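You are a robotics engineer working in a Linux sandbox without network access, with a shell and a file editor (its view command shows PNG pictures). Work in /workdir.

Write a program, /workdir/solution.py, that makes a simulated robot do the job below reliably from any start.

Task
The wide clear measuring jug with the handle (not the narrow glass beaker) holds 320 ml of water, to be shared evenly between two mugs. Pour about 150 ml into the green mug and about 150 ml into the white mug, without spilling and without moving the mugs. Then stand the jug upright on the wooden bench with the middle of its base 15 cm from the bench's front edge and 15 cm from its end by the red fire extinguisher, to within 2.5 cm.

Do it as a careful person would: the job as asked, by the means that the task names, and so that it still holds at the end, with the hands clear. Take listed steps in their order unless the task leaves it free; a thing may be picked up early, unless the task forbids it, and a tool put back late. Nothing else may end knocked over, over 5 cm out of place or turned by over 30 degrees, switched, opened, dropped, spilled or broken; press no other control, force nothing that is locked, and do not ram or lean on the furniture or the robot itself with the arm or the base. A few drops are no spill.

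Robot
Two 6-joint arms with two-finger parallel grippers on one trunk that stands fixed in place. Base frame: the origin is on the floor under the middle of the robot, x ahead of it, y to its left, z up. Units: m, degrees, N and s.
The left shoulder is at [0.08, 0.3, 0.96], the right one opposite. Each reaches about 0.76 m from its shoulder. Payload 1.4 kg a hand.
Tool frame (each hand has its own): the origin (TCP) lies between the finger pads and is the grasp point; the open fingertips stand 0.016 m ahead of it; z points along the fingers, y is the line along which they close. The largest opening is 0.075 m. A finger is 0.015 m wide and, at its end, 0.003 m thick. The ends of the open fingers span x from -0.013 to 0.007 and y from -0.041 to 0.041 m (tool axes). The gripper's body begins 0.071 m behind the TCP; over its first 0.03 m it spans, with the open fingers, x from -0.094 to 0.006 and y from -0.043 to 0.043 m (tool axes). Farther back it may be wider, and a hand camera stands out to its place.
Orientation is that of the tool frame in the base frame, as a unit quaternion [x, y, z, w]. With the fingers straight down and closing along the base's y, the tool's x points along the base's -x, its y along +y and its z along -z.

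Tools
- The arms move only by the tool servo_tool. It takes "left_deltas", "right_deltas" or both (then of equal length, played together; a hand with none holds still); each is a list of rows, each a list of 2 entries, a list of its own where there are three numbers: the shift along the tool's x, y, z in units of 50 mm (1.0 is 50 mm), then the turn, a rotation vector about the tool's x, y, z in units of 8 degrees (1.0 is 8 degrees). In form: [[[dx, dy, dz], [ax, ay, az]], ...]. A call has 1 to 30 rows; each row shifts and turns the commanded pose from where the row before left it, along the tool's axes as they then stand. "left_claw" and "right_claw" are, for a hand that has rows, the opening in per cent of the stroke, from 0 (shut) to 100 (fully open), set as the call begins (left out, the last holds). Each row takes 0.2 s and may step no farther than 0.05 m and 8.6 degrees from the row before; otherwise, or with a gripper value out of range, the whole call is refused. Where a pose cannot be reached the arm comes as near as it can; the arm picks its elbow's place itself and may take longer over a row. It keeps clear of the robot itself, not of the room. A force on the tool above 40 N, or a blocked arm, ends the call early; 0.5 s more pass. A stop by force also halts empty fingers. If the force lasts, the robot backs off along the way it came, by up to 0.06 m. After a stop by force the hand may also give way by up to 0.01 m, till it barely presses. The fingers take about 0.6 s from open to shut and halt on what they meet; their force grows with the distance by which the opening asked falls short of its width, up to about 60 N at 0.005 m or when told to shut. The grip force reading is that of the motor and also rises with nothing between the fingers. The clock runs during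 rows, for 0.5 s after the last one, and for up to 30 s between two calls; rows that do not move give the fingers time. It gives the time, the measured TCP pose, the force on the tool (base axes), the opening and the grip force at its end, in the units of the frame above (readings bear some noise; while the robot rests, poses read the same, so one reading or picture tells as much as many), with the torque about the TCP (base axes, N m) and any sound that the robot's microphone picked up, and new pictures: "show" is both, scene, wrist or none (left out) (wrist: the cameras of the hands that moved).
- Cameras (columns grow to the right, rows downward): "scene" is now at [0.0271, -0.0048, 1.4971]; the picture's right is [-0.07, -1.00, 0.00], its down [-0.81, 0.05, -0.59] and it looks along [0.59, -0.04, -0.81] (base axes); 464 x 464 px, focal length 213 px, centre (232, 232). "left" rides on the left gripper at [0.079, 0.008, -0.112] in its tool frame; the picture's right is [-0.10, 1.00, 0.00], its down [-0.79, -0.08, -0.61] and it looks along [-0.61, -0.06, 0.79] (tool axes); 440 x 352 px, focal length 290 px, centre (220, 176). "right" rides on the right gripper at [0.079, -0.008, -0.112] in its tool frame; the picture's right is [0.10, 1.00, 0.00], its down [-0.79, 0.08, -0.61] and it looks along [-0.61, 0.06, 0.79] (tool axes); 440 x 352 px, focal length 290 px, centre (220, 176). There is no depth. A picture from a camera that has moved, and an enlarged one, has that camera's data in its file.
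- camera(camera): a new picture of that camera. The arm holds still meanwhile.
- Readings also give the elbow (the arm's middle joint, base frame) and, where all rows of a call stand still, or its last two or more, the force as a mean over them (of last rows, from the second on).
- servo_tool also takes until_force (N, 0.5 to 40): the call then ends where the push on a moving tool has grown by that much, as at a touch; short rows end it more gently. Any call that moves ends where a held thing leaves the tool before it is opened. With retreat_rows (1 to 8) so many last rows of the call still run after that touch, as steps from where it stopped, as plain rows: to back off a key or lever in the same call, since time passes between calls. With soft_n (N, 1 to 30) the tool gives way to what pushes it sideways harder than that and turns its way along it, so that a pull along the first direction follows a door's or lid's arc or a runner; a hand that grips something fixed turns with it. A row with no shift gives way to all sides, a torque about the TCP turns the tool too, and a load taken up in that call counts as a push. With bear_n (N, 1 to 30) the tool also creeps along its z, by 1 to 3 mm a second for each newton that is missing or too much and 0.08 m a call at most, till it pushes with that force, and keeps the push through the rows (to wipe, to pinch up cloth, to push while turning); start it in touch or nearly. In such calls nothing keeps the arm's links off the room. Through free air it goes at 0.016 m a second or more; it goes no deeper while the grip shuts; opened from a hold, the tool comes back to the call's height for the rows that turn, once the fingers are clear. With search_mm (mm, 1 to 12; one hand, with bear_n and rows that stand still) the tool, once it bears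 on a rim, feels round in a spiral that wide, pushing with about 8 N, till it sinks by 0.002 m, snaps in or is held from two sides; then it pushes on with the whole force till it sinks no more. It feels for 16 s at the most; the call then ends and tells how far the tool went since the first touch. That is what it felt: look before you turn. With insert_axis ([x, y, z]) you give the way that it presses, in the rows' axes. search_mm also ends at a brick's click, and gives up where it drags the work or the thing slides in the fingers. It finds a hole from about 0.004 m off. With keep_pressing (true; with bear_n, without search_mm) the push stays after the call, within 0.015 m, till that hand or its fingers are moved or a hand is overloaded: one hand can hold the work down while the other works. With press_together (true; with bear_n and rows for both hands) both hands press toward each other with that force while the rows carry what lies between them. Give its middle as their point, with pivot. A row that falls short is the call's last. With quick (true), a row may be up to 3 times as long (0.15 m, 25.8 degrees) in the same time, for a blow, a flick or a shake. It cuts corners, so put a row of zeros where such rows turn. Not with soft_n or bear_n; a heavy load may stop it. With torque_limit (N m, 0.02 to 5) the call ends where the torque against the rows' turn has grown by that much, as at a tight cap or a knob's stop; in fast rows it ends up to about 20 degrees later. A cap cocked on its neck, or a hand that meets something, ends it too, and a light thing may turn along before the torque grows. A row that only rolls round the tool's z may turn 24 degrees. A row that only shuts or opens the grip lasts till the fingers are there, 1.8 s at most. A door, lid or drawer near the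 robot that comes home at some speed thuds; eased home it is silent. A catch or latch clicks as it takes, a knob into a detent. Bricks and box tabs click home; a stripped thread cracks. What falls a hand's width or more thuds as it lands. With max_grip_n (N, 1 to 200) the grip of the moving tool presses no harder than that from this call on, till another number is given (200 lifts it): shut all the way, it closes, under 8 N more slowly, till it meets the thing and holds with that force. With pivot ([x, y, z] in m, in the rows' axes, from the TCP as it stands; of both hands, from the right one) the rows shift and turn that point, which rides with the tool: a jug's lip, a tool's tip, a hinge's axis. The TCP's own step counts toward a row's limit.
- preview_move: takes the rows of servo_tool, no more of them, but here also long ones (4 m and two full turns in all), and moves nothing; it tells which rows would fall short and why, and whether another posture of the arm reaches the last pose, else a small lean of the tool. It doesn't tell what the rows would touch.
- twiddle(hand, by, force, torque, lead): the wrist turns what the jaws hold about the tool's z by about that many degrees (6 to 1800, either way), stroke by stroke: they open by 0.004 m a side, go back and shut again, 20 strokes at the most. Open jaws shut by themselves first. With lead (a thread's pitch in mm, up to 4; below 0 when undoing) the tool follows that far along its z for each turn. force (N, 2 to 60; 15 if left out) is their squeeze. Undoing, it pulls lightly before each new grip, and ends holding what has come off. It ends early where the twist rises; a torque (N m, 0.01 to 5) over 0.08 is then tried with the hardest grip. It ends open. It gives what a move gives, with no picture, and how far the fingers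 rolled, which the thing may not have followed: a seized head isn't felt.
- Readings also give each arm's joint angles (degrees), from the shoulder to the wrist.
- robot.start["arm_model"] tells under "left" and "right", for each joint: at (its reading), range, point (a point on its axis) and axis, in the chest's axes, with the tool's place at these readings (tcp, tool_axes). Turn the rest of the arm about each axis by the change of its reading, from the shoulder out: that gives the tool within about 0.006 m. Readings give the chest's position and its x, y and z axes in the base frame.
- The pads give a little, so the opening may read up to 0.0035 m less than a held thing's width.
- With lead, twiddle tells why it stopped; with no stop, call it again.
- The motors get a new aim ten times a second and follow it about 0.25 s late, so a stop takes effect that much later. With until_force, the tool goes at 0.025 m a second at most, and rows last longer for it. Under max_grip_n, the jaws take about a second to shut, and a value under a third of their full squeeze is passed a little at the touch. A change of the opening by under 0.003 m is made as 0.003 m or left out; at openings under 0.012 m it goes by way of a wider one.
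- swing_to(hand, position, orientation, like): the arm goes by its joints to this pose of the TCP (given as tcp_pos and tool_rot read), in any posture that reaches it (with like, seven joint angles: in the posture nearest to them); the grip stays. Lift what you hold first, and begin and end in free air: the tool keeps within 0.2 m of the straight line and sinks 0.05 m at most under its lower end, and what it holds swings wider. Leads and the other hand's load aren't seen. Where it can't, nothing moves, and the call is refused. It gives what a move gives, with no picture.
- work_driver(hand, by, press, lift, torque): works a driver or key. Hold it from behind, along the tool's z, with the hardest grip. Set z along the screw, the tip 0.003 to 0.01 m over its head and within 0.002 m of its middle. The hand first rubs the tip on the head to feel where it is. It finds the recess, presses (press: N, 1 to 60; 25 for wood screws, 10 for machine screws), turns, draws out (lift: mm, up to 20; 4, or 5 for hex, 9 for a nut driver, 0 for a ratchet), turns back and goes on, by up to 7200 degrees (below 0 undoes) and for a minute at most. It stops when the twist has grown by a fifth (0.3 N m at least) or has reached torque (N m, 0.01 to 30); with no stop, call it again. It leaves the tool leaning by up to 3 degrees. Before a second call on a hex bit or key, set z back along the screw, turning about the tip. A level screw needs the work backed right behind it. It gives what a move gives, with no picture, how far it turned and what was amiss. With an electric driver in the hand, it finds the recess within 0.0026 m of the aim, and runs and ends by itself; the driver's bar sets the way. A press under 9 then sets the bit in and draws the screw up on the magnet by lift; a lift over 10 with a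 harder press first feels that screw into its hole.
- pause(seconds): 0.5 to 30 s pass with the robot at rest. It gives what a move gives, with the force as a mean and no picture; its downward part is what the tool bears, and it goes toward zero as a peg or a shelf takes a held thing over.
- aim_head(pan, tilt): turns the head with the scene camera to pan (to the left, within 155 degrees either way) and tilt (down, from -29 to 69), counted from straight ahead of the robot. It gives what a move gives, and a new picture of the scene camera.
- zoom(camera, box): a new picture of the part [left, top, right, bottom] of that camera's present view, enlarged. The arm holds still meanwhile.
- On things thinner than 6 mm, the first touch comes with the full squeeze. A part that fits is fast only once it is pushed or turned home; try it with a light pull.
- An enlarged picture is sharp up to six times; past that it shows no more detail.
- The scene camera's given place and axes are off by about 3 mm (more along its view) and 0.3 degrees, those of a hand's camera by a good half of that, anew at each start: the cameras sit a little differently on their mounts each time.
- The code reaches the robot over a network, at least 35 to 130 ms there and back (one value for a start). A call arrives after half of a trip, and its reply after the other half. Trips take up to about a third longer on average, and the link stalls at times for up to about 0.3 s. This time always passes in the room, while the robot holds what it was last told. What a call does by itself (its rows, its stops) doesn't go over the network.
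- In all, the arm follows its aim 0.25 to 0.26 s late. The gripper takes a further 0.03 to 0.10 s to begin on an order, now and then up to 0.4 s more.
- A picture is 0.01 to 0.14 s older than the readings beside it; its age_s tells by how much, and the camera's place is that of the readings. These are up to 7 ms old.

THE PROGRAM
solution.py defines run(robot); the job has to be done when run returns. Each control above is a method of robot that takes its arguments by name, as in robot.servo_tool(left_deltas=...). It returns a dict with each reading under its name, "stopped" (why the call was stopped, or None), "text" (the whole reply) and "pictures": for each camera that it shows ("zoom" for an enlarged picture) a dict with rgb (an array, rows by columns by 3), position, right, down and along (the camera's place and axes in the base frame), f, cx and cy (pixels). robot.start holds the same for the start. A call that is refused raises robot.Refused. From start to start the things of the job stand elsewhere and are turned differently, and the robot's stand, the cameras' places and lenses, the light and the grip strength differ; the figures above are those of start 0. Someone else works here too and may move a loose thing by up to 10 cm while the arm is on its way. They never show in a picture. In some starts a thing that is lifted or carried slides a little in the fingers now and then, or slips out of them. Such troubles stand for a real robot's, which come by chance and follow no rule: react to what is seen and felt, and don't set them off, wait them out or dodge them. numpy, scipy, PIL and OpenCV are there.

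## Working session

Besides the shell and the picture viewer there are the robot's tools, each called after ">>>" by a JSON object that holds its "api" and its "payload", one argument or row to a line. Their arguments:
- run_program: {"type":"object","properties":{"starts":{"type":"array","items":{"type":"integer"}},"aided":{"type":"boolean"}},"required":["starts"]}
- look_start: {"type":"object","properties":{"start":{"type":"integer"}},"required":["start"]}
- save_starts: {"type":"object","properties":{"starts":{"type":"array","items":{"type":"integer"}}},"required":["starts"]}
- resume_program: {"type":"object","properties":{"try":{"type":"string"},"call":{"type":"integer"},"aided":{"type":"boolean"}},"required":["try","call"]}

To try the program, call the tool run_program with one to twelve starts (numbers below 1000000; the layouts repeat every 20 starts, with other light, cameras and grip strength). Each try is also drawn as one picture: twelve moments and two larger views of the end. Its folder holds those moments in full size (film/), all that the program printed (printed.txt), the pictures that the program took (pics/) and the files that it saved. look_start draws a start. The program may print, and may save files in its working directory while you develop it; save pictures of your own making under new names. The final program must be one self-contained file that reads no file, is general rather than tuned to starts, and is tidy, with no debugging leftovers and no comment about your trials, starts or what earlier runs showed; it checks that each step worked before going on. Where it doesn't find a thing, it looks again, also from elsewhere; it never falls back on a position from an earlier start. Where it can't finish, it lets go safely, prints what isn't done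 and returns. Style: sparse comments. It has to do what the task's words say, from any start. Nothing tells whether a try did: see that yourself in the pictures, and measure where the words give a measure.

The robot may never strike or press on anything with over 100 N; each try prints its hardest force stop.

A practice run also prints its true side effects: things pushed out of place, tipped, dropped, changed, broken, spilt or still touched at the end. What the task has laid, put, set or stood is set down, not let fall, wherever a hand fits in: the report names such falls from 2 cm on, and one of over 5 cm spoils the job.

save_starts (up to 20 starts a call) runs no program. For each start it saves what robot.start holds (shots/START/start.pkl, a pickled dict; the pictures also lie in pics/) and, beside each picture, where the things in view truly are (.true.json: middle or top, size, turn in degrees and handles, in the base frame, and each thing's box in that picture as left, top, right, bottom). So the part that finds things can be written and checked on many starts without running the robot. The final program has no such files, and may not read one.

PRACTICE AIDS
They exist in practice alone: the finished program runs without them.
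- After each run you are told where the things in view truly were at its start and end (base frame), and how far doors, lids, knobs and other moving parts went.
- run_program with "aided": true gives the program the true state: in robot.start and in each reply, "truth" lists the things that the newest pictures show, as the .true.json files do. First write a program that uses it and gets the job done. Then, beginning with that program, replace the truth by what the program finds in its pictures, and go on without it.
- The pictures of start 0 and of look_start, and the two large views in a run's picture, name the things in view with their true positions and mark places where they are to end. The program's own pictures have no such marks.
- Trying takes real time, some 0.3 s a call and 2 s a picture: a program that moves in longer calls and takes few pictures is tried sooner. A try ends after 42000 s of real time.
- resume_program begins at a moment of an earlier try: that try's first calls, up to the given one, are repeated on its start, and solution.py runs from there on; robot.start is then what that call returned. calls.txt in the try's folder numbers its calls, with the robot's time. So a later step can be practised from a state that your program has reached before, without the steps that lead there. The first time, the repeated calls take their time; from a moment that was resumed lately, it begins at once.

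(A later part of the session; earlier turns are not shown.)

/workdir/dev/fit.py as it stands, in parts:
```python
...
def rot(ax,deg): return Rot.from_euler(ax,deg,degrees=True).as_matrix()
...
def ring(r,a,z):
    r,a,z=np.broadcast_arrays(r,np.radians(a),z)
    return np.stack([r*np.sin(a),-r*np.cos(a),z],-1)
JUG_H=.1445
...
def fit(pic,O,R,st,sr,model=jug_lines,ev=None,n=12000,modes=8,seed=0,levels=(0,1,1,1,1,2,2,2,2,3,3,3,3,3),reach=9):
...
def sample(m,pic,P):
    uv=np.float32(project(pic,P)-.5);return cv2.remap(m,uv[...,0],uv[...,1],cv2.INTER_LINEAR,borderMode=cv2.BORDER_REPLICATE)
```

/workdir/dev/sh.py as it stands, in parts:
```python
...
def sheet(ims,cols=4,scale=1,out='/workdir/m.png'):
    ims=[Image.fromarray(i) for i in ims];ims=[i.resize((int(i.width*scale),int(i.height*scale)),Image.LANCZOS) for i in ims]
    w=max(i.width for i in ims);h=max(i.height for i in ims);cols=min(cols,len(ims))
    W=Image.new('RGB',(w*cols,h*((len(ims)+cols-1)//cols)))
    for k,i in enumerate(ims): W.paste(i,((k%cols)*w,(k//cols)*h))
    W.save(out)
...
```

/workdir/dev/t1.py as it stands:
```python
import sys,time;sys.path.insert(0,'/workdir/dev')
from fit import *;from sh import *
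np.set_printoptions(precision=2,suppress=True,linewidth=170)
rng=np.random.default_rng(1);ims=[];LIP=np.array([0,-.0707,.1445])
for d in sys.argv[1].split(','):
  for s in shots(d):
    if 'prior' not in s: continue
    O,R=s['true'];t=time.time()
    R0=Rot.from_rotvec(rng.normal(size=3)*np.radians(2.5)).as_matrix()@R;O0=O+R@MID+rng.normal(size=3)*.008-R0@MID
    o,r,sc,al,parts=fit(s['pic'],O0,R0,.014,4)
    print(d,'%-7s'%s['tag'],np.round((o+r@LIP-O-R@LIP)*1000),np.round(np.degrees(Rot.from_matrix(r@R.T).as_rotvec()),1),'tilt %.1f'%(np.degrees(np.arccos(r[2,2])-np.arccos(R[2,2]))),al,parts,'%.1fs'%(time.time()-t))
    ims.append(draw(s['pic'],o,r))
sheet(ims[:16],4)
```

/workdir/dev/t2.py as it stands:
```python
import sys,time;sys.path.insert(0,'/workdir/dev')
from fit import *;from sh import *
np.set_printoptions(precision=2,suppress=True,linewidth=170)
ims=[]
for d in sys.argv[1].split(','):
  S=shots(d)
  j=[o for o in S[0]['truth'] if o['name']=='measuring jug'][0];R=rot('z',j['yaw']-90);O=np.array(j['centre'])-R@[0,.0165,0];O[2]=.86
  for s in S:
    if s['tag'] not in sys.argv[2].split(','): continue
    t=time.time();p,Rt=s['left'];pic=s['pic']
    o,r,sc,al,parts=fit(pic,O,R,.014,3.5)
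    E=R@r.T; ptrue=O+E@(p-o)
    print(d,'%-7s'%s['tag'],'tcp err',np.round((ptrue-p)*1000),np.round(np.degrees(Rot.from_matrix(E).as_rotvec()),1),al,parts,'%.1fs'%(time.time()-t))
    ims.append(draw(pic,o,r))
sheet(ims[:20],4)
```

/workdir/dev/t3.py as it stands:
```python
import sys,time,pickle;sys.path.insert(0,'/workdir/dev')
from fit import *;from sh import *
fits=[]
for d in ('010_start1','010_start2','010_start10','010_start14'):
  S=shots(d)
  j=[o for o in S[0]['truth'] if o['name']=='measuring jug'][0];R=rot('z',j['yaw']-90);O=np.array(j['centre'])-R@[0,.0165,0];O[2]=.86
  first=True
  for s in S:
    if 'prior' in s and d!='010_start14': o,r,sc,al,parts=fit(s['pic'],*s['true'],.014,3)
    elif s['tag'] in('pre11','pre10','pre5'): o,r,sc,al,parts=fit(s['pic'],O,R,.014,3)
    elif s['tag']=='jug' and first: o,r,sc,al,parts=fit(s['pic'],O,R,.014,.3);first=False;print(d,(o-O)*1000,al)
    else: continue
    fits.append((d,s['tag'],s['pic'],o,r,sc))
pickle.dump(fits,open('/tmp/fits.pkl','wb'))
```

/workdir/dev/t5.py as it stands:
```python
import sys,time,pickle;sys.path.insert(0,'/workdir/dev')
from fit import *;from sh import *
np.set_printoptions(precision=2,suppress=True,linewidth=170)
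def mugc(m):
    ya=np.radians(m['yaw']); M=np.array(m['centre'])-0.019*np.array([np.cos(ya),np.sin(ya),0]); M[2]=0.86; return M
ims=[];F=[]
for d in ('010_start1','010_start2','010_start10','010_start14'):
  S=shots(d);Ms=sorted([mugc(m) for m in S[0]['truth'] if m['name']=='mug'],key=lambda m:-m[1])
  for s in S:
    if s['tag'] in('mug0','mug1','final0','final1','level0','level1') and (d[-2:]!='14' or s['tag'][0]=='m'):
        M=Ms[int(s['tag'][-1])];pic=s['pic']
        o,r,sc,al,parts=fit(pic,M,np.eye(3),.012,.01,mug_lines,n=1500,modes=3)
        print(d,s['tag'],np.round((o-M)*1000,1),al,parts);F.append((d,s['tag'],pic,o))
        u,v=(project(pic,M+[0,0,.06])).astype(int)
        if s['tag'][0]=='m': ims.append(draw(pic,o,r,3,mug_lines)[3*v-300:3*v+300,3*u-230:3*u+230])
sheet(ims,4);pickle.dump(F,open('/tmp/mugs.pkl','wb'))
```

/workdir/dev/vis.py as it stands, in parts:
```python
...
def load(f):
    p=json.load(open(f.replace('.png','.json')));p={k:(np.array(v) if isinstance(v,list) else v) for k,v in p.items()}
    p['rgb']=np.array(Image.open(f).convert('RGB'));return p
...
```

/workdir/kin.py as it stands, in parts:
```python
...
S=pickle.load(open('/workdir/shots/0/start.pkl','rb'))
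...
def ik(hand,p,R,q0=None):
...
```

```bash
cd /workdir; python3 - <<'E'
s=open('dev/fit.py').read()
a=s.index('JUG_H=');b=s.index('K=12')
s=s[:a]+'''JUG_H=.1436
def wall(a,z,dr=0):
    spout=.0111*np.exp(-(((a+180)%360-180)/17.4)**2)*np.clip((z-.11)/(JUG_H-.11),0,1)
    return ring(.0501+.069*z+spout+dr,a,z)
def scale_marks():
    pts=[]
    for i,z in enumerate((.1214,.1084,.0953,.0813,.0673,.0521)):
        pts+=[(a,z) for a in np.arange(68.6,78 if i%2 else 85,2.66)]
        if i%2==0: pts+=[(a,z+dz) for a in np.arange(89.3,101 if i else 111,3.55) for dz in(-.0014,.0014)]
    return wall(*np.array(pts).T,-.0008)
RIM=wall(np.r_[-180:-30:6,-30:30:4,30:180:6],JUG_H,-.0015);MARKS=scale_marks()
def outline(eye,r):
    face=np.degrees(np.arctan2(eye[:,:1],-eye[:,1:2]))
    return face,np.degrees(np.arccos(np.clip(r/np.hypot(eye[:,:1],eye[:,1:2]),-1,1)))
def jug_lines(eye):
    face,half=outline(eye,.0501+.069*eye[:,2:]);z=np.linspace(.012,.11,14)
    slant=np.minimum(abs((eye[:,1:2]-.095)/eye[:,:1]),1);zb=np.linspace(.045,.112,10)
    bar=lambda s:np.stack(np.broadcast_arrays(0.,.0943+.03*(zb-.08)+s*(.005+.0069*slant),zb),-1)
    return [('bright',RIM,1.2),('red',MARKS,1),('edge',wall(face+half,z),.25),('edge',wall(face-half,z),.25),
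      ('edge',ring(.0477,face+np.linspace(-70,70,16),.0037),.2),('dark',bar(1),.15),('dark',bar(-1),.15)]
def mug_lines(eye):
    face,half=outline(eye,.039);z=np.linspace(.012,.088,14)
    return [('bright',ring(.0373,np.r_[0:360:10],.0934),.5),('step',ring(.039,face+half,z),.4),('step',ring(.039,face-half,z),.4),
      ('step',ring(.0374,face+np.linspace(-70,70,16),.0016),.4),('step',ring(.0383,face+np.linspace(110,250,16),.0941),.4)]
'''+s[b:]
open('dev/fit.py','w').write(s)
E
python3 dev/t5.py; python3 dev/t3.py; python3 dev/t1.py 010_start1,010_start2,010_start10 | cut -c1-90;python3 dev/t2.py 010_start1,010_start2,010_start10,010_start14 pre11,pre10,pre5,at | cut -c1-100
cat > dev/t6.py <<'E'
import sys,time,pickle;sys.path.insert(0,'/workdir/dev')
from fit import *;from sh import *
ims=[]
for d,t,pic,o in pickle.load(open('/tmp/mugs.pkl','rb')):
    if t[0]!='f': continue
    eye=(pic['position']-o)[None];face,_=outline(eye,.039)
    a,z=np.meshgrid(face[0,0]+180+np.linspace(-90,90,300),np.linspace(.1,.02,480))
    im=sample(pic['rgb'],pic,o+ring(.035,a,z));im[::60,::4]=(255,0,0);ims.append(im)
sheet(ims,6)
E
python3 dev/t6.py
```

```text
010_start1 mug0 [2.8 2.  1.1] [0.85] [0.72 0.23 0.28 0.22 0.49]
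010_start1 mug1 [-2.2  3.5  5.7] [0.94, 0.94, 0.24] [0.64 0.38 0.4  0.32 0.45]
010_start1 level0 [3.  0.9 0.5] [0.85] [0.72 0.23 0.28 0.22 0.49]
010_start1 level1 [-2.1  3.5  5.6] [0.92, 0.92, 0.22] [0.62 0.37 0.37 0.32 0.46]
010_start1 final0 [2.6 1.  0.8] [0.85] [0.72 0.22 0.29 0.22 0.49]
010_start1 final1 [-2.   3.5  5.5] [0.94, 0.94, 0.24] [0.64 0.37 0.4  0.33 0.46]
010_start2 mug0 [1.1 6.9 2.8] [0.82, 0.82, 0.82] [0.69 0.26 0.2  0.31 0.42]
010_start2 mug1 [-1.5  5.   7. ] [0.93, 0.93, 0.93] [0.61 0.36 0.39 0.4  0.42]
010_start2 level0 [1.2 6.9 2.9] [0.81, 0.81, 0.07] [0.67 0.25 0.2  0.33 0.42]
010_start2 level1 [-2.4  5.   8.1] [0.91, 0.91, 0.91] [0.56 0.34 0.42 0.4  0.43]
010_start2 final0 [0.9 6.8 3.2] [0.82, 0.82, 0.09] [0.69 0.25 0.2  0.32 0.42]
010_start2 final1 [-2.2  4.9  7.8] [0.91, 0.91, 0.91] [0.58 0.33 0.42 0.39 0.42]
010_start10 mug0 [ 4.7  1.2 -0.6] [0.86, 0.86] [0.7  0.2  0.28 0.32 0.48]
010_start10 mug1 [-0.2  0.6  3.6] [0.94] [0.64 0.28 0.42 0.39 0.48]
010_start10 level0 [ 4.5  1.1 -0.4] [0.87, 0.87] [0.69 0.2  0.29 0.34 0.48]
010_start10 level1 [-1.3  0.6  4.7] [0.94, 0.94] [0.61 0.29 0.4  0.41 0.5 ]
010_start10 final0 [ 4.4  1.2 -0.3] [0.88, 0.88] [0.7  0.23 0.29 0.33 0.47]
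010_start10 final1 [-0.6  0.6  4.1] [0.96] [0.65 0.29 0.41 0.41 0.49]
010_start14 mug0 [ 1.9  6.4 -1.1] [0.74, 0.74, 0.74] [0.66 0.12 0.32 0.29 0.3 ]
010_start14 mug1 [-2.6  6.8  2.4] [0.85, 0.85, 0.85] [0.56 0.16 0.44 0.37 0.46]
010_start1 [1.36483369 3.0632278  3.58784368] [1.46]
010_start2 [-2.39026218  6.9843794   5.02472388] [1.45]
010_start10 [0.15033494 1.76482907 0.73773192] [1.43]
010_start14 [-0.89185433  8.81817585  2.12350143] [1.62]
010_start1 lifted  [6. 2. 3.] [0.8 2.5 1.4] tilt 2.2 [1.17, 1.17, 1.17, 1.17] [ 0.49  0.49
010_start1 up      [5. 2. 2.] [1.  3.  0.5] tilt 3.1 [1.2, 1.2, 1.2] [0.53 0.45 0.11 0.09 
010_start1 mid0    [6. 1. 3.] [1.2 1.7 2.2] tilt 0.7 [1.07, 1.07, 1.07] [ 0.46  0.42  0.11
010_start1 ready0  [4. 2. 4.] [1.3 1.3 1.8] tilt 1.1 [0.94, 0.94, 0.84, 0.45] [ 0.3   0.46
010_start1 after0  [6. 1. 3.] [0.1 1.  1.8] tilt -0.2 [0.8, 0.8, 0.8, 0.8, 0.8, 0.8, 0.78]
010_start1 mid1    [7. 1. 1.] [0.7 0.6 1.6] tilt 0.3 [0.68, 0.6, 0.59, 0.59, 0.41, 0.39] [
010_start1 ready1  [ 6. -0.  3.] [0.4 0.3 2. ] tilt 0.2 [0.66, 0.58, 0.58, 0.53, 0.41, 0.4
010_start1 after1  [ 9.  0. -1.] [0.3 0.2 1.7] tilt 0.2 [0.56, 0.56, 0.56, 0.56, 0.56, 0.5
010_start1 hand    [ 6.  1. -0.] [2.2 1.6 0.7] tilt 1.5 [1.36, 1.36, 1.36, 1.36, 1.36, 1.3
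010_start1 taken   [ 4.  2. -1.] [ 1.1 -0.5  0.9] tilt 0.7 [1.24, 1.24, 1.24, 1.24] [0.47 
010_start1 hover   [ 6. -0. -2.] [ 0.9 -0.6  0.6] tilt 0.9 [1.27, 1.27, 1.27, 1.27, 1.27] 
010_start1 down    [ 4.  1. -0.] [ 0.7 -0.2  0.5] tilt 0.5 [1.2, 1.2, 1.2, 1.2] [ 0.46  0.
010_start2 lifted  [0. 6. 2.] [1.4 0.1 0.7] tilt 0.4 [1.32, 1.32, 1.32, 1.31, 1.31, 1.31, 
010_start2 up      [-1.  6.  4.] [0.7 0.2 0.6] tilt 0.5 [1.43, 1.43, 1.43, 1.43, 1.43, 1.4
010_start2 mid0    [1. 6. 3.] [ 0.1 -0.2  0.4] tilt 0.1 [1.12, 1.12, 1.12, 1.12] [ 0.46  0
010_start2 ready0  [-2.  6.  4.] [ 0.8 -1.1  0.1] tilt 0.9 [0.93, 0.93, 0.92, 0.92, 0.92, 
010_start2 after0  [2. 6. 5.] [-0.8 -0.6 -0.1] tilt -0.7 [0.89, 0.89, 0.89, 0.89, 0.89, 0.
010_start2 mid1    [1. 7. 5.] [-0.   0.2 -0.7] tilt -0.1 [0.91, 0.91, 0.91, 0.91, 0.91, 0.
010_start2 ready1  [-4.  6.  5.] [ 0.6 -1.7 -0.3] tilt 1.2 [0.9, 0.9, 0.89, 0.86, 0.85, 0.
010_start2 after1  [-1.  5.  6.] [-0.7  0.3 -0.9] tilt -0.8 [0.71, 0.71, 0.71, 0.71, 0.71,
010_start2 hand    [1. 6. 3.] [ 0.5 -0.5 -0. ] tilt 0.4 [1.19, 1.19, 1.19, 1.19, 1.19, 0.5
010_start2 taken   [3. 4. 3.] [1.8 1.7 0.6] tilt -0.2 [1.07, 1.07, 1.07, 1.06, 1.06, 1.06,
010_start2 hover   [2. 2. 3.] [2.3 1.  1.4] tilt 2.5 [0.91, 0.91, 0.88, 0.88, 0.88, 0.87, 
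010_start2 down    [4. 3. 1.] [2.4 0.4 1.1] tilt 2.3 [0.93, 0.93, 0.93, 0.92, 0.92] [ 0.44
010_start10 lifted  [ 3.  3. -3.] [ 0.9 -2.   1.5] tilt -2.1 [1.23, 1.23] [0.53 0.38 0.02 
010_start10 up      [1. 3. 1.] [-0.2 -1.8  0.8] tilt -1.0 [1.45, 1.45, 1.45, 1.45, 1.45, 1
010_start10 mid0    [-0.  3.  1.] [-0.3 -1.5 -0.4] tilt -0.0 [1.15, 1.15, 1.15] [ 0.47  0.
010_start10 ready0  [ 2.  2. -2.] [ 0.3 -1.1 -0.4] tilt 0.5 [0.92, 0.92, 0.92, 0.92, 0.92,
010_start10 after0  [11.  3. -4.] [-1.   1.3 -0.1] tilt -1.2 [0.68, 0.68, 0.68] [ 0.24  0.
010_start10 mid1    [2. 3. 1.] [-0.1  0.2 -0.6] tilt -0.1 [0.73, 0.73] [ 0.3   0.31  0.2  
010_start10 ready1  [ 9.  2. -5.] [1.  0.2 0.5] tilt 0.9 [0.51, 0.49, 0.48, 0.47, 0.26, 0.
010_start10 after1  [-8.  2. 14.] [-1.7 -1.   0.7] tilt -1.3 [0.35, 0.35, 0.35, 0.22, 0.21
010_start10 hand    [3. 2. 0.] [-1.2 -1.7  0.8] tilt 1.3 [1.29, 1.29, 1.29, 1.29, 1.29, 1.
010_start10 taken   [3. 1. 0.] [-0.1 -0.9  0.9] tilt 0.8 [1.17, 1.17, 1.17, 1.17, 1.17, 1.
010_start10 hover   [6. 2. 1.] [-0.3 -0.2  0.9] tilt 0.2 [1.13, 1.13, 1.13] [ 0.52  0.33 -
010_start10 down    [ 7.  2. -2.] [-0.1 -0.7  0.4] tilt 0.7 [1.14, 1.14, 1.14, 1.14] [0.5 
010_start1 pre11   tcp err [  4.   2. -13.] [ 6.8  3.1 -3.2] [0.79, 0.79, 0.79, 0.57, 0.53, 0.43, 0.
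010_start1 pre10   tcp err [  8.   2. -14.] [ 6.2  3.9 -1.1] [0.78, 0.52, 0.4, 0.39, 0.39, 0.39, 0.3
010_start1 pre5    tcp err [ 13.  -2. -19.] [ 5.3  1.7 -2.5] [0.64, 0.64, 0.53, 0.53, 0.48, 0.34, 0.
010_start1 at      tcp err [  1.  -3. -11.] [7.6 5.  1.7] [0.66, 0.65, 0.58, 0.58, 0.58, 0.58, 0.5, 
010_start2 pre11   tcp err [ -0.  -6. -12.] [1.9 2.2 0.2] [0.71, 0.7, 0.7, 0.53, 0.34, 0.3] [0.12 0.
010_start2 pre10   tcp err [  2.  11. -21.] [-1.6  2.6 -4.2] [0.52, 0.52, 0.47, 0.47, 0.47, 0.41, 0.
010_start2 pre5    tcp err [ 11.  -3. -17.] [-0.8  1.6 -1.1] [0.57, 0.57, 0.57, 0.57, 0.56, 0.56, 0.
010_start2 at      tcp err [ -0.  -5. -11.] [1.2 4.3 3. ] [0.57, 0.49, 0.45, 0.45, 0.45, 0.45, 0.44,
010_start10 pre11   tcp err [-7.  0. 14.] [ 2.7 -3.8 -1.4] [0.85, 0.84, 0.84, 0.84, 0.84, 0.83, 0.83
010_start10 pre10   tcp err [-6.  1. 17.] [ 3.2 -3.9 -2.6] [0.9, 0.9, 0.9, 0.9, 0.9, 0.9, 0.9, 0.53]
010_start10 pre5    tcp err [-8.  1. 18.] [ 2.9 -4.  -1.9] [0.79, 0.79, 0.79, 0.79, 0.79, 0.79, 0.79
010_start10 at      tcp err [-15.  -0.  14.] [ 1.6 -4.1  1.3] [0.72, 0.63, 0.62, 0.62, 0.61, 0.61, 0
010_start14 pre11   tcp err [-14.   2.  10.] [-2.1 -4.5  1.1] [0.79, 0.79, 0.79, 0.79, 0.78, 0.76, 0
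010_start14 pre10   tcp err [-10.  -2.  17.] [-0.2 -4.4 -0.9] [0.78, 0.78, 0.77, 0.77, 0.77, 0.5, 0.
010_start14 pre5    tcp err [-10.  -0.  17.] [-0.1 -4.7 -0.8] [0.68, 0.68, 0.68, 0.68, 0.67, 0.62, 0
010_start14 at      tcp err [-11.   9.  20.] [ 0.1 -3.3 -3.6] [0.64, 0.64, 0.64, 0.64, 0.64, 0.64, 0
```

View /workdir/m.png

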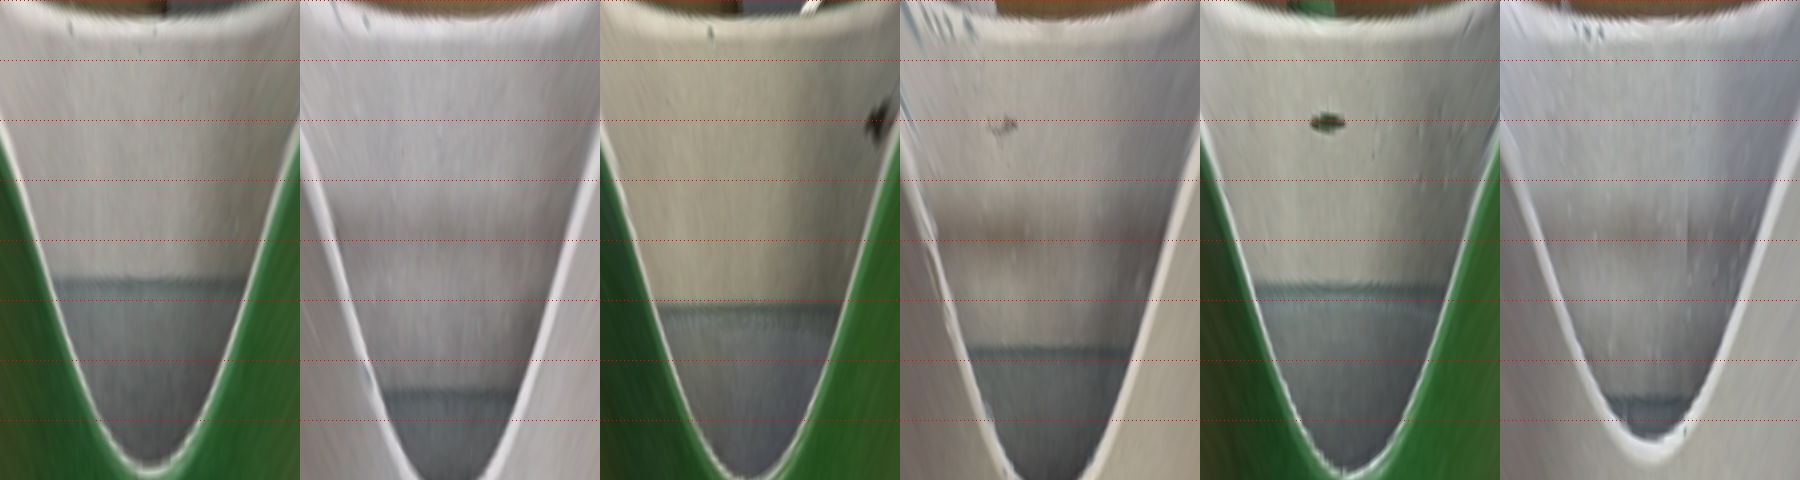

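```bash
cd /workdir; grep -h POUR runs/010_start{1,2,10}/printed.txt; cat > dev/t7.py <<'E'
import sys,time,pickle;sys.path.insert(0,'/workdir/dev')
from fit import *;from sh import *
g=np.mgrid[-.075:.061:.001,-.061:.061:.001,.0043:.145:.001].reshape(3,-1).T[:,[1,0,2]]
a=np.degrees(np.arctan2(g[:,0],-g[:,1]));g=g[np.hypot(g[:,0],g[:,1])<np.linalg.norm(wall(a,g[:,2],-.0025)[:,:2],axis=1)]
L=wall(np.array(0.),.1445,-.002)
for t in (55,57,59,61,63,65,66,67,68,69,70,72,74,76,78,80,81,82,83,84,85,86,87,88,90):
    u=rot('x',t)[2];print(t,round((g@u<L@u).sum()/1000,1),round((g@u<L@u+.002).sum()/1000,1),end=' | ')
ims=[]
for d,t,pic,o,r,sc in pickle.load(open('/tmp/fits.pkl','rb')):
    if t not in('jug','hand'): continue
    eye=(r.T@(pic['position']-o))[None];face,_=outline(eye,.05)
    a,z=np.meshgrid(face[0,0]+np.linspace(-180,180,460),np.linspace(.07,-.01,480))
    im=sample(pic['rgb'],pic,o+wall(a,z,-.0025)@r.T);im=np.uint8(np.clip((im-60.)*2.2,0,255));im[::60,::4]=(255,0,0);ims.append(im)
sheet(ims,4)
E
python3 dev/t7.py
```

```text
  POUR 0 h 0.052 0.018 tilt aim 69.0 pred 69.2 true 69.8 lip [-3.  7. 15.]
  POUR 1 h 0.084 0.018 tilt aim 82 pred 81.1 true 81.5 lip [13. -0. 34.]
  POUR 0 h 0.052 0.018 tilt aim 68.5 pred 68.6 true 68.4 lip [ 3.  8. 33.]
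  POUR 1 h 0.084 0.018 tilt aim 83 pred 82.9 true 82.8 lip [ 9.  5. 34.]
  POUR 0 h 0.052 0.018 tilt aim 70.0 pred 70.0 true 69.6 lip [ 6. 17. 40.]
  POUR 1 h 0.058 0.018 tilt aim 80 pred 79.9 true 79.8 lip [ 9. 18. 35.]
55 360.5 388.2 | 57 315.5 341.6 | 59 272.7 296.7 | 61 231.6 255.1 | 63 193.4 215.3 | 65 157.9 178.4 | 66 141.1 160.7 | 67 125.2 144.0 | 68 110.1 127.8 | 69 95.7 112.4 | 70 82.4 97.7 | 72 57.9 71.0 | 74 36.9 47.8 | 76 20.3 28.4 | 78 7.8 13.4 | 80 1.1 3.5 | 81 0.1 1.0 | 82 0.0 0.1 | 83 0.0 0.0 | 84 0.0 0.0 | 85 0.0 0.0 | 86 0.0 0.0 | 87 0.0 0.0 | 88 0.0 0.0 | 90 0.0 0.0 | 
```

View /workdir/m.png

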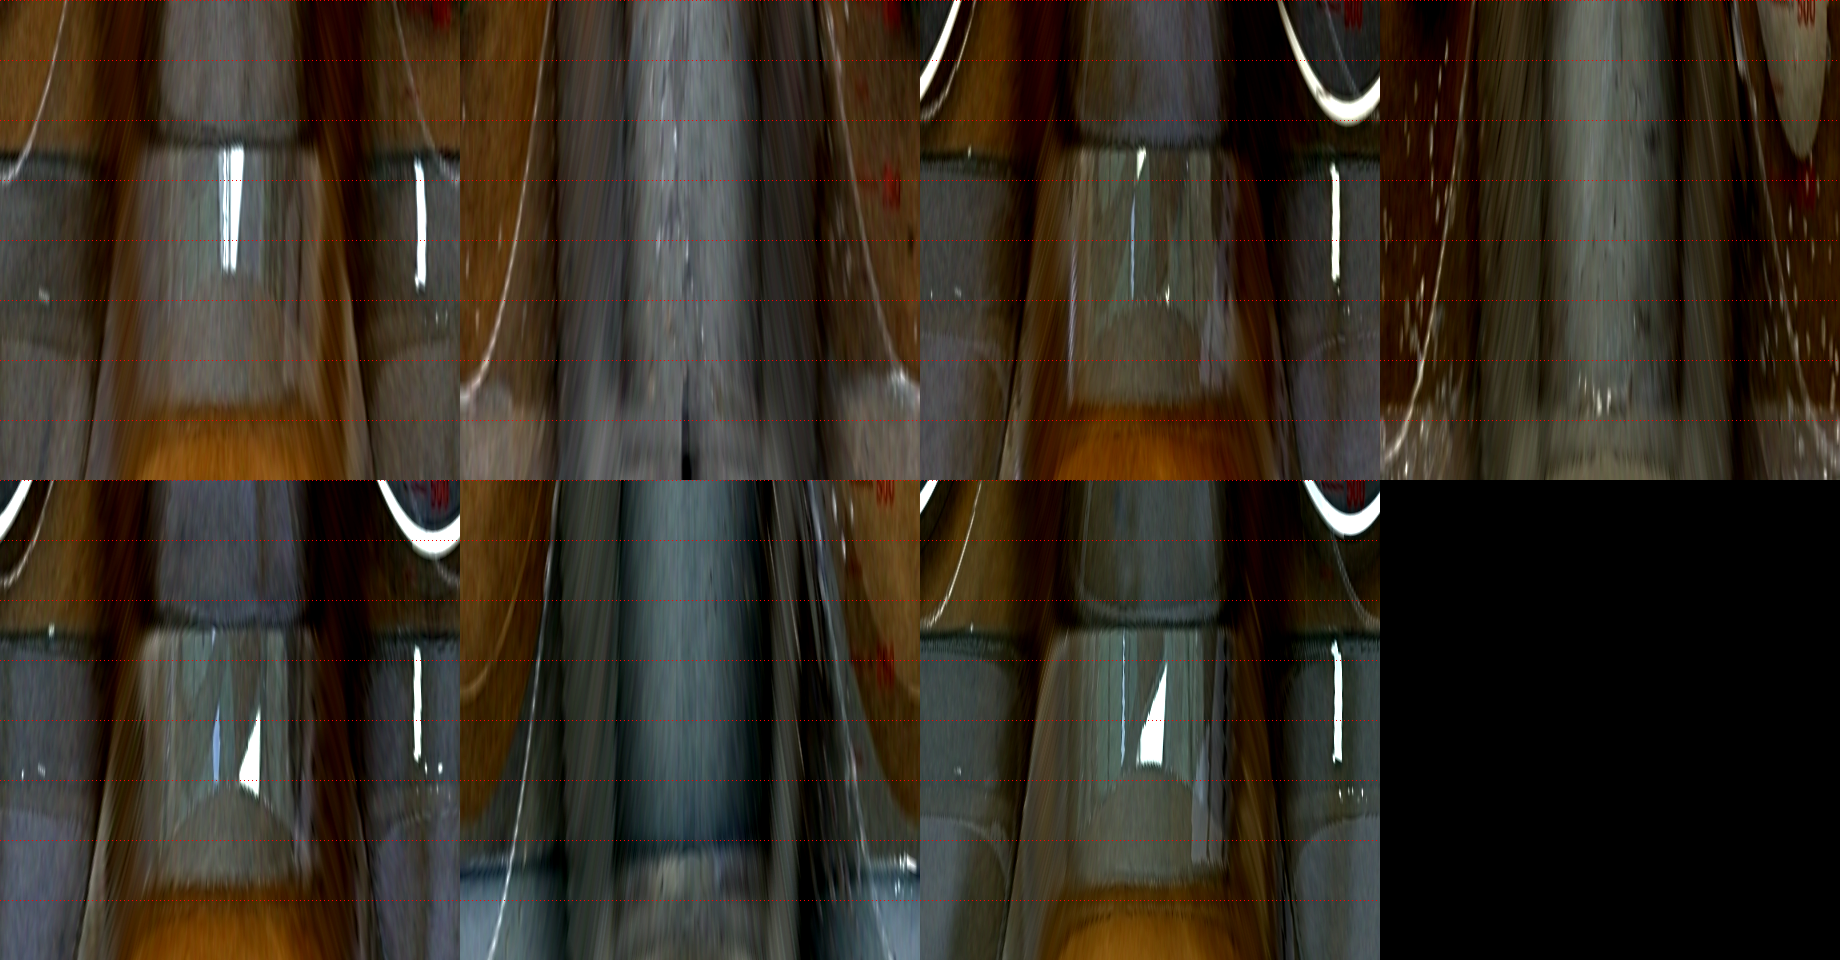

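```bash
cd /workdir
ls runs/009_start0 runs/008_start0; head -c 1500 runs/010_start1/calls.txt; cat > dev/j1.py <<'E'
import sys,pickle;sys.path.insert(0,'/workdir')
from kin import *
np.set_printoptions(precision=1,suppress=True,linewidth=200,floatmode='fixed')
L=pickle.load(open(sys.argv[1],'rb'));h=sys.argv[2]
c=np.array(S[h+'_tcp_pos']);C=Rot.from_quat(S[h+'_tool_rot']).as_matrix();qp=np.array(S[h+'_joint angles']);qcp=qp
I=[0,1,3,4,5,6]
for name,k,r,_,_ in L:
    if name not in('servo_tool','pause'): continue
    for d,a in k.get(h+'_deltas',[]):
        c=c+C@np.array(d)*.05;C=C@Rot.from_rotvec(np.radians(a)*8).as_matrix()
    p=np.array(r[h+'_tcp_pos']);R=Rot.from_quat(r[h+'_tool_rot']).as_matrix();q=np.array(r[h+'_joint angles'])
    if r['stopped']: print('STOP',r['stopped']);c,C=p,R
    qc,_=ik(h,c,C,q);qm,_=ik(h,p,R,q)
    if name=='pause' or h+'_deltas' in k: print('%5.1f %2d'%(r['time'],len(k.get(h+'_deltas',[]))),'m-c',(p-c)*1000,'dq',(qm-qc)[I],'moved c',(qc-qcp)[I],'F',r[h+'_ft_force'],r[h+'_width'])
    qcp=qc
E
python3 dev/j1.py runs/008_start0/log.pkl left
```

```text
runs/008_start0:
calls.txt
film
film.png
log.pkl
pics
printed.txt
solution.py

runs/009_start0:
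calls.txt
film
film.png
log.pkl
pics
printed.txt
solution.py
1 1.2 s aim_head
2 4.4 s servo_tool
3 7.7 s servo_tool
4 7.8 s camera
5 7.9 s zoom
6 7.9 s zoom
7 8.0 s zoom
8 8.1 s zoom
9 8.2 s zoom
10 10.3 s servo_tool
11 11.3 s servo_tool
12 11.4 s camera
13 11.4 s zoom
14 13.4 s servo_tool
15 14.4 s servo_tool
16 14.4 s camera
17 14.5 s zoom
18 15.9 s servo_tool
19 16.9 s servo_tool
20 16.9 s camera
21 17.0 s zoom
22 19.6 s servo_tool
23 20.5 s servo_tool
24 20.6 s camera
25 22.6 s servo_tool
26 22.6 s camera
27 25.2 s servo_tool
28 25.3 s camera
29 25.3 s zoom
30 28.5 s servo_tool
31 28.6 s zoom
32 28.6 s camera
33 32.6 s servo_tool
34 32.7 s zoom
35 36.4 s servo_tool
36 38.1 s servo_tool
37 38.2 s zoom
38 38.2 s camera
39 38.3 s zoom
40 40.1 s servo_tool
41 45.0 s servo_tool
42 46.6 s pause
43 46.7 s zoom
44 49.2 s servo_tool
45 51.3 s pause
46 51.4 s zoom
47 51.4 s zoom
48 55.6 s servo_tool
49 55.7 s zoom
50 58.0 s servo_tool
51 59.2 s servo_tool
52 59.3 s zoom
53 59.3 s camera
54 59.4 s zoom
55 60.4 s servo_tool
56 65.4 s servo_tool
57 66.9 s pause
58 67.0 s zoom
59 69.5 s servo_tool
60 71.6 s pause
61 71.7 s zoom
62 71.7 s zoom
63 73.3 s servo_tool
64 78.1 s servo_tool
65 81.0 s servo_tool
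66 82.0 s servo_tool
67 82.1 s zoom
68 85.2 s servo_tool
69 88.4 s servo_tool
70 89.4 s servo_tool
71 89.5 s camera
72 92.4 s servo_tool
73 93.6 s servo_tool
74 93.8 s camera
75 97.2 s servo_tool
76 99.0 s servo_tool
77 101.7 s servo_tool
78 104.1 s servo_tool
79 104.2 s zoom
80 104.2 s camera
81 104.3 s zoom
82 104.4 s zoom
83 108.8 s servo_too 54.8 12 m-c [303.7 -80.3 224.9] dq [ 11.0   7.5 -22.9 -66.1  18.9 -52.0] moved c [ 9.6 -6.0 13.0 -6.5 -0.4  8.5] F [0.2, -0.1, -2.3] 0.0095
 56.0  3 m-c [302.6 -79.8 201.5] dq [ 10.9   8.6 -19.6 -69.6  19.2 -52.7] moved c [ 0.5 -1.1 -0.3  1.4  0.2  0.6] F [5.3, -1.5, -3.4] 0.0095
 60.9 21 m-c [ 219.5 -124.6  238.6] dq [ 16.0  -3.0  -1.7 -82.4  24.3 -57.0] moved c [  2.7  11.6 -21.6   9.7   5.4 -18.4] F [-2.2, 2.3, -5.9] 0.0095
 62.6  0 m-c [ 219.7 -124.7  239.1] dq [ 16.0  -3.0  -1.8 -82.4  24.2 -57.0] moved c [-0.0  0.0 -0.0  0.0  0.0 -0.0] F [-3.3, 1.9, -4.7] 0.0095
 65.5 11 m-c [278.0 -97.8 229.5] dq [ 14.1   3.5 -15.4 -72.8  22.2 -51.9] moved c [-3.7 -7.7 14.4 -5.6 -5.3 13.5] F [3.8, -2.1, -2.4] 0.0095
 68.1  0 m-c [277.8 -97.6 229.5] dq [ 14.1   3.4 -15.3 -72.8  22.2 -51.9] moved c [-0.0  0.0 -0.0  0.0  0.0 -0.0] F [3.4, -2.8, -2.3] 0.0095
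 70.2  7 m-c [ 247.0 -124.1  258.0] dq [ 19.6  -3.4 -13.9 -65.8  22.3 -44.8] moved c [-6.3  4.8 -8.5  4.6 -1.2 -6.5] F [0.4, 0.5, -5.6] 0.0095
 74.7 19 m-c [  84.2 -182.9  277.1] dq [ 25.5 -19.8  16.2 -69.7  30.7 -55.4] moved c [  9.9  28.2 -53.2  12.0  -6.8   4.0] F [-7.2, 6.6, -7.1] 0.0095
 76.6  6 m-c [  95.6 -166.8  255.8] dq [ 23.2 -17.4  16.6 -71.7  32.2 -58.5] moved c [ 3.7 -0.4  1.2 -0.6 -0.1  1.2] F [0.5, 0.0, -1.0] 0.0095
 77.6  2 m-c [ 102.1 -163.3  244.5] dq [ 22.6 -15.8  15.9 -72.6  32.5 -59.1] moved c [ 0.6 -1.5  2.7 -1.0 -0.0  0.5] F [6.1, -4.7, 1.4] 0.0095
 81.1 14 m-c [  72.2 -166.8  232.2] dq [ 22.8 -26.2  45.1 -92.9  34.4 -64.2] moved c [  4.1  12.3 -27.1  12.6   3.7  -9.3] F [-0.4, 0.2, -0.5] 0.0095
 84.8 15 m-c [  51.7 -166.3  221.0] dq [ 22.5 -22.3  43.9 -94.6  36.1 -68.0] moved c [ 3.1 -0.6  0.0 -2.8  1.9 -7.3] F [-4.9, 5.8, -3.3] 0.0091
 86.5  0 m-c [  51.7 -166.4  221.0] dq [ 22.5 -22.2  44.0 -95.0  36.2 -68.2] moved c [-0.0  0.0 -0.0  0.0 -0.0 -0.0] F [-4.3, 5.8, -2.8] 0.0091
 89.6 12 m-c [ 100.7 -165.2  233.0] dq [ 23.1 -17.2  21.3 -76.5  34.9 -59.5] moved c [-6.7 -9.1 21.7 -6.3 -7.0 14.5] F [0.1, -1.2, -4.1] 0.0091
 92.3  0 m-c [ 100.7 -165.0  233.5] dq [ 23.1 -17.2  21.2 -76.4  34.9 -59.5] moved c [ 0.0 -0.0  0.0 -0.0  0.0  0.0] F [-0.7, -1.5, -4.6] 0.0091
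```

```bash
cd /workdir; for r in 004 005 006 007; do echo == $r; python3 dev/j1.py runs/${r}_start0/log.pkl left 2>&1 | head -40; done | cut -c1-190 | head -90
```

```text
== 004
  5.5 19 m-c [ 0.6 -0.2 -1.4] dq [-0.1  0.4 -0.3  0.4 -0.3  0.3] moved c [  7.0 -58.3  60.7 -77.1   6.4   2.1] F [1.5, 0.6, 0.0] 0.0749
  6.6  2 m-c [ 1.1 -0.3 -0.4] dq [-0.2  0.4 -0.5  0.4 -0.3  0.1] moved c [ 0.1 -0.4  0.3 -0.4  0.2 -0.3] F [2.3, 0.2, 0.4] 0.0749
 17.9  8 m-c [-3.3  0.6 -3.0] dq [-0.0 -0.5  0.3  1.2  0.2  0.3] moved c [ -2.6  35.0 -12.3 -25.6  -2.4  -0.8] F [-4.7, 0.2, -0.1] 0.0749
 18.9  2 m-c [-3.3  0.4 -3.2] dq [-0.0 -0.4  0.5  0.6  0.1  0.4] moved c [ 0.0  0.8 -0.6 -0.7 -0.4 -0.2] F [-3.0, -1.0, 0.4] 0.0749
 20.6  5 m-c [-2.4 -0.4  1.0] dq [ 0.1 -0.4  1.0 -1.4  0.0  0.3] moved c [ -0.7  11.4 -14.4   3.3  -0.6  -0.2] F [-4.7, -0.7, 0.1] 0.03
 21.6  2 m-c [-2.0 -0.4  1.0] dq [ 0.1 -0.4  0.7 -0.6  0.1  0.0] moved c [-0.1  0.1 -0.4  1.7  0.1  0.1] F [-3.0, -0.3, 0.8] 0.03
== 005
 25.1  8 m-c [207.4 -25.1 116.7] dq [  3.6  -7.8  19.8 -88.9   3.2   0.7] moved c [-0.1  4.3  3.7 -8.4 -0.1  0.1] F [-5.5, -0.5, 0.0] 0.03
 27.4  6 m-c [208.2 -23.6 117.7] dq [  3.5  -7.8  19.5 -88.6   3.4   0.7] moved c [-0.0  0.0  0.0  0.0  0.0 -0.0] F [-4.6, -0.6, 1.0] 0.0099
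 29.6  8 m-c [175.3 -22.7 116.3] dq [  3.5 -14.7  27.5 -86.2   3.7   0.4] moved c [  0.0   5.5 -10.6   4.6  -0.4   0.2] F [0.2, 0.2, -4.6] 0.0099
 34.1 19 m-c [ 29.9 -20.2 154.5] dq [  3.6 -58.2  87.9 -94.4   3.8  -1.5] moved c [ -0.2  30.7 -68.6  31.9  -0.3   0.4] F [-1.1, -0.6, -8.1] 0.0099
 39.9  0 m-c [ 30.0 -20.2 155.5] dq [  3.5 -58.3  87.7 -94.2   3.7  -1.4] moved c [-0.0  0.0 -0.0  0.0 -0.0 -0.0] F [-0.1, -0.4, -7.7] 0.0099
 44.5 20 m-c [-22.5 -21.9 284.8] dq [  6.4 -54.1  63.0 -64.1  12.2  -8.4] moved c [  8.1   6.3  -3.9 -20.5  -2.9 -16.3] F [-6.6, 1.9, -7.9] 0.0099
 46.1  5 m-c [  3.6 -21.7 280.9] dq [  6.2 -52.2  61.6 -65.8  12.7  -9.1] moved c [0.6 1.3 0.0 2.0 0.2 0.8] F [-5.6, 1.9, -6.8] 0.0099
 49.6 14 m-c [-14.7 -23.6 289.9] dq [  7.5 -51.2  61.2 -66.6  16.3 -10.4] moved c [  3.9  -0.5  -0.0  -2.5   4.5 -16.4] F [-3.6, 2.0, -3.9] 0.0099
 50.6  2 m-c [-10.2 -24.0 293.5] dq [  7.5 -51.1  61.1 -67.9  16.4 -10.7] moved c [ 0.1  0.0 -0.0  0.7  0.3 -0.8] F [0.6, -0.4, -2.2] 0.0099
 52.9  8 m-c [ -0.2 -24.0 283.8] dq [  7.7 -49.8  63.9 -74.9  18.5 -12.9] moved c [ 2.9 -0.0 -0.0  1.8  2.2 -7.2] F [-0.8, 1.7, -3.5] 0.0095
 53.9  2 m-c [  1.8 -25.1 277.4] dq [  7.8 -49.5  64.6 -76.0  19.0 -13.1] moved c [ 0.1 -0.3  0.0  0.8  0.1 -0.3] F [1.3, 0.6, -2.6] 0.0095
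== 006
 61.9  8 m-c [ 266.0 -119.7  244.6] dq [ 18.9   2.5 -17.0 -68.0  22.7 -57.8] moved c [ 4.4 -2.4  5.9 -3.5 -0.0  4.9] F [-1.8, 1.2, -0.4] 0.0099
 66.7  0 m-c [ 266.2 -119.6  243.9] dq [ 18.9   2.5 -16.9 -68.1  22.5 -57.8] moved c [-0.0 -0.0  0.0 -0.0  0.0 -0.0] F [-1.5, 0.3, -3.5] 0.0099
 67.9  3 m-c [ 267.3 -116.4  238.7] dq [ 18.2   2.9 -16.3 -69.2  22.7 -58.1] moved c [ 0.8 -0.2  0.1  0.3  0.1  0.3] F [0.5, 0.4, -1.0] 0.0099
 72.7  0 m-c [ 267.4 -116.4  237.9] dq [ 18.2   2.9 -16.2 -69.2  22.7 -58.0] moved c [-0.0  0.0 -0.0  0.0  0.0 -0.0] F [0.2, 0.5, -3.4] 0.0099
 74.6  6 m-c [ 257.7 -123.4  237.1] dq [ 19.0   1.7 -13.7 -70.7  23.5 -57.8] moved c [ 0.1  1.5 -2.6  1.0  0.6 -2.3] F [-5.4, 3.3, -7.3] 0.0099
 79.3  0 m-c [ 257.9 -123.7  237.3] dq [ 19.0   1.7 -13.7 -70.9  23.4 -57.9] moved c [-0.0  0.0  0.0 -0.0  0.0 -0.0] F [-5.7, 3.0, -7.5] 0.0095
 81.2  6 m-c [ 248.1 -132.8  240.8] dq [ 20.1   0.4 -11.6 -72.0  23.8 -57.6] moved c [-0.4  1.3 -2.8  1.3  0.4 -2.7] F [-2.9, 1.3, -6.1] 0.0095
 86.0  0 m-c [ 248.1 -133.0  241.3] dq [ 20.2   0.4 -11.8 -71.8  23.8 -57.5] moved c [ 0.0 -0.0  0.0  0.0  0.0  0.0] F [-2.9, 2.2, -5.3] 0.0095
 87.7  5 m-c [ 239.6 -141.3  252.0] dq [ 21.1  -0.9 -10.9 -72.5  24.4 -57.6] moved c [-0.2  1.4 -2.5  1.0  0.4 -2.2] F [-4.7, 3.1, -6.2] 0.0095
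 92.5  0 m-c [ 239.5 -141.4  252.7] dq [ 21.2  -1.0 -10.9 -72.6  24.4 -57.5] moved c [-0.0  0.0 -0.0  0.0  0.0 -0.0] F [-3.5, 1.3, -6.2] 0.0095
 94.5  6 m-c [ 238.8 -138.3  258.7] dq [ 20.8  -1.4 -10.9 -73.1  25.4 -58.5] moved c [ 0.7  0.7 -0.7  0.5 -0.3 -1.5] F [-4.6, 1.6, -5.2] 0.0095
 99.2  0 m-c [ 238.9 -138.6  258.8] dq [ 20.8  -1.4 -11.0 -72.9  25.3 -58.4] moved c [ 0.0  0.0  0.0 -0.0  0.0  0.0] F [-3.9, 2.7, -4.7] 0.0095
100.9  5 m-c [ 234.8 -137.1  256.0] dq [ 20.6  -1.9  -9.5 -74.1  26.8 -59.1] moved c [ 1.0  1.0 -1.6  1.0 -0.4 -0.9] F [-5.6, 3.4, -3.8] 0.0095
105.7  0 m-c [ 234.9 -137.5  256.6] dq [ 20.6  -1.9  -9.5 -74.3  26.7 -59.2] moved c [ 0.0 -0.0  0.0 -0.0  0.0  0.0] F [-4.5, 2.8, -4.1] 0.0095
107.6  6 m-c [ 228.2 -141.6  261.0] dq [ 20.9  -2.8  -8.5 -74.7  27.5 -59.1] moved c [ 0.3  1.4 -2.3  1.1 -0.1 -1.8] F [-4.5, 3.1, -5.0] 0.0095
112.3  0 m-c [ 228.3 -141.9  261.4] dq [ 21.0  -2.8  -8.5 -74.9  27.6 -59.2] moved c [-0.0  0.0  0.0 -0.0  0.0 -0.0] F [-4.0, 1.6, -4.5] 0.0095
114.3  6 m-c [ 225.7 -141.6  263.2] dq [ 20.8  -3.1  -7.7 -76.1  28.3 -59.8] moved c [ 0.7  0.4 -1.0  0.8 -0.0 -1.6] F [-7.7, 5.8, -3.4] 0.0095
119.1  0 m-c [ 225.5 -141.8  263.1] dq [ 20.9  -3.1  -7.8 -75.8  28.4 -60.0] moved c [-0.0  0.0  0.0 -0.0  0.0 -0.0] F [-4.2, 2.5, -3.5] 0.0095
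== 007
 56.2  0 m-c [ 243.8 -145.4  261.9] dq [ 23.3  -1.8 -14.6 -65.9  22.7 -52.9] moved c [ 0.0  0.0 -0.1  0.0  0.0 -0.0] F [1.9, -0.5, -2.5] 0.0099
 57.4  0 m-c [ 243.8 -145.4  261.8] dq [ 23.3  -1.8 -14.6 -65.9  22.7 -52.9] moved c [0.0 0.0 0.0 0.0 0.0 0.0] F [-0.2, 0.8, -4.2] 0.0099
 58.6  0 m-c [ 243.8 -145.5  261.7] dq [ 23.3  -1.8 -14.6 -66.0  22.7 -52.9] moved c [0.0 0.0 0.0 0.0 0.0 0.0] F [-1.0, 1.8, -4.4] 0.0099
 59.7  0 m-c [ 243.8 -145.5  261.7] dq [ 23.3  -1.8 -14.6 -66.0  22.7 -52.9] moved c [0.0 0.0 0.0 0.0 0.0 0.0] F [0.3, 0.6, -5.2] 0.0099
 60.9  0 m-c [ 243.8 -145.6  261.7] dq [ 23.3  -1.8 -14.6 -66.0  22.7 -52.9] moved c [0.0 0.0 0.0 0.0 0.0 0.0] F [-0.6, 0.9, -4.1] 0.0099
 62.1  0 m-c [ 243.8 -145.6  261.6] dq [ 23.3  -1.8 -14.6 -66.0  22.7 -52.9] moved c [0.0 0.0 0.0 0.0 0.0 0.0] F [-0.2, 1.1, -4.3] 0.0099
 64.8 10 m-c [ 243.6 -145.3  261.6] dq [ 23.3  -1.9 -14.5 -66.0  22.7 -52.9] moved c [ 0.0  0.0 -0.0  0.0  0.0  0.0] F [-0.9, 0.6, -5.1] 0.0099
 68.3  0 m-c [ 243.6 -145.5  261.5] dq [ 23.3  -1.9 -14.5 -66.0  22.7 -52.9] moved c [-0.0  0.0  0.0  0.0  0.0 -0.0] F [-0.3, 1.9, -4.1] 0.0099
 69.4  0 m-c [ 243.6 -145.5  261.5] dq [ 23.3  -1.9 -14.5 -66.0  22.7 -52.9] moved c [0.0 0.0 0.0 0.0 0.0 0.0] F [-0.5, 0.0, -5.2] 0.0099
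 70.6  0 m-c [ 243.6 -145.5  261.4] dq [ 23.3  -1.9 -14.4 -66.0  22.7 -52.9] moved c [0.0 0.0 0.0 0.0 0.0 0.0] F [-1.0, 0.5, -4.2] 0.0099
 71.8  0 m-c [ 243.6 -145.6  261.4] dq [ 23.3  -1.9 -14.5 -66.0  22.7 -52.9] moved c [0.0 0.0 0.0 0.0 0.0 0.0] F [-0.7, 1.0, -4.9] 0.0099
 73.0  0 m-c [ 243.6 -145.6  261.3] dq [ 23.3  -1.9 -14.4 -66.1  22.7 -52.9] moved c [0.0 0.0 0.0 0.0 0.0 0.0] F [-0.8, 1.2, -4.5] 0.0099
 74.1  0 m-c [ 243.6 -145.6  261.3] dq [ 23.3  -1.9 -14.4 -66.1  22.7 -52.9] moved c [0.0 0.0 0.0 0.0 0.0 0.0] F [-1.1, 1.6, -4.8] 0.0099
 75.3  0 m-c [ 243.6 -145.7  261.3] dq [ 23.4  -1.9 -14.4 -66.1  22.7 -52.9] moved c [0.0 0.0 0.0 0.0 0.0 0.0] F [-0.3, 0.1, -4.3] 0.0099
 78.0 10 m-c [ 243.7 -145.4  261.1] dq [ 23.3  -1.9 -14.4 -66.1  22.7 -52.9] moved c [0.0 0.0 0.0 0.0 0.0 0.0] F [-0.1, 0.1, -4.2] 0.0099
 81.5  0 m-c [ 243.6 -145.7  261.0] dq [ 23.4  -1.8 -14.5 -66.0  22.8 -52.9] moved c [0.0 0.0 0.0 0.0 0.0 0.0] F [0.7, 1.0, -3.4] 0.0099
 82.6  0 m-c [ 243.6 -145.7  260.9] dq [ 23.4  -1.8 -14.5 -66.0  22.8 -52.9] moved c [0.0 0.0 0.0 0.0 0.0 0.0] F [-0.5, 0.5, -3.3] 0.0099
 83.8  0 m-c [ 243.6 -145.7  260.9] dq [ 23.3  -1.8 -14.5 -65.9  22.7 -52.9] moved c [0.0 0.0 0.0 0.0 0.0 0.0] F [0.1, -0.4, -4.7] 0.0099
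 85.0  0 m-c [ 243.6 -145.7  260.8] dq [ 23.3  -1.8 -14.4 -66.0  22.7 -52.9] moved c [0.0 0.0 0.0 0.0 0.0 0.0] F [-0.6, 0.7, -3.9] 0.0099
 86.2  0 m-c [ 243.6 -145.7  260.8] dq [ 23.3  -1.8 -14.4 -66.0  22.7 -52.9] moved c [0.0 0.0 0.0 0.0 0.0 0.0] F [0.4, 0.7, -4.7] 0.0099
 87.3  0 m-c [ 243.6 -145.8  260.7] dq [ 23.4  -1.8 -14.4 -66.0  22.7 -52.9] moved c [0.0 0.0 0.0 0.0 0.0 0.0] F [0.0, 0.1, -4.2] 0.0099
 88.5  0 m-c [ 243.6 -145.8  260.7] dq [ 23.4  -1.8 -14.4 -66.0  22.7 -52.9] moved c [0.0 0.0 0.0 0.0 0.0 0.0] F [0.3, 0.9, -3.7] 0.0099
```

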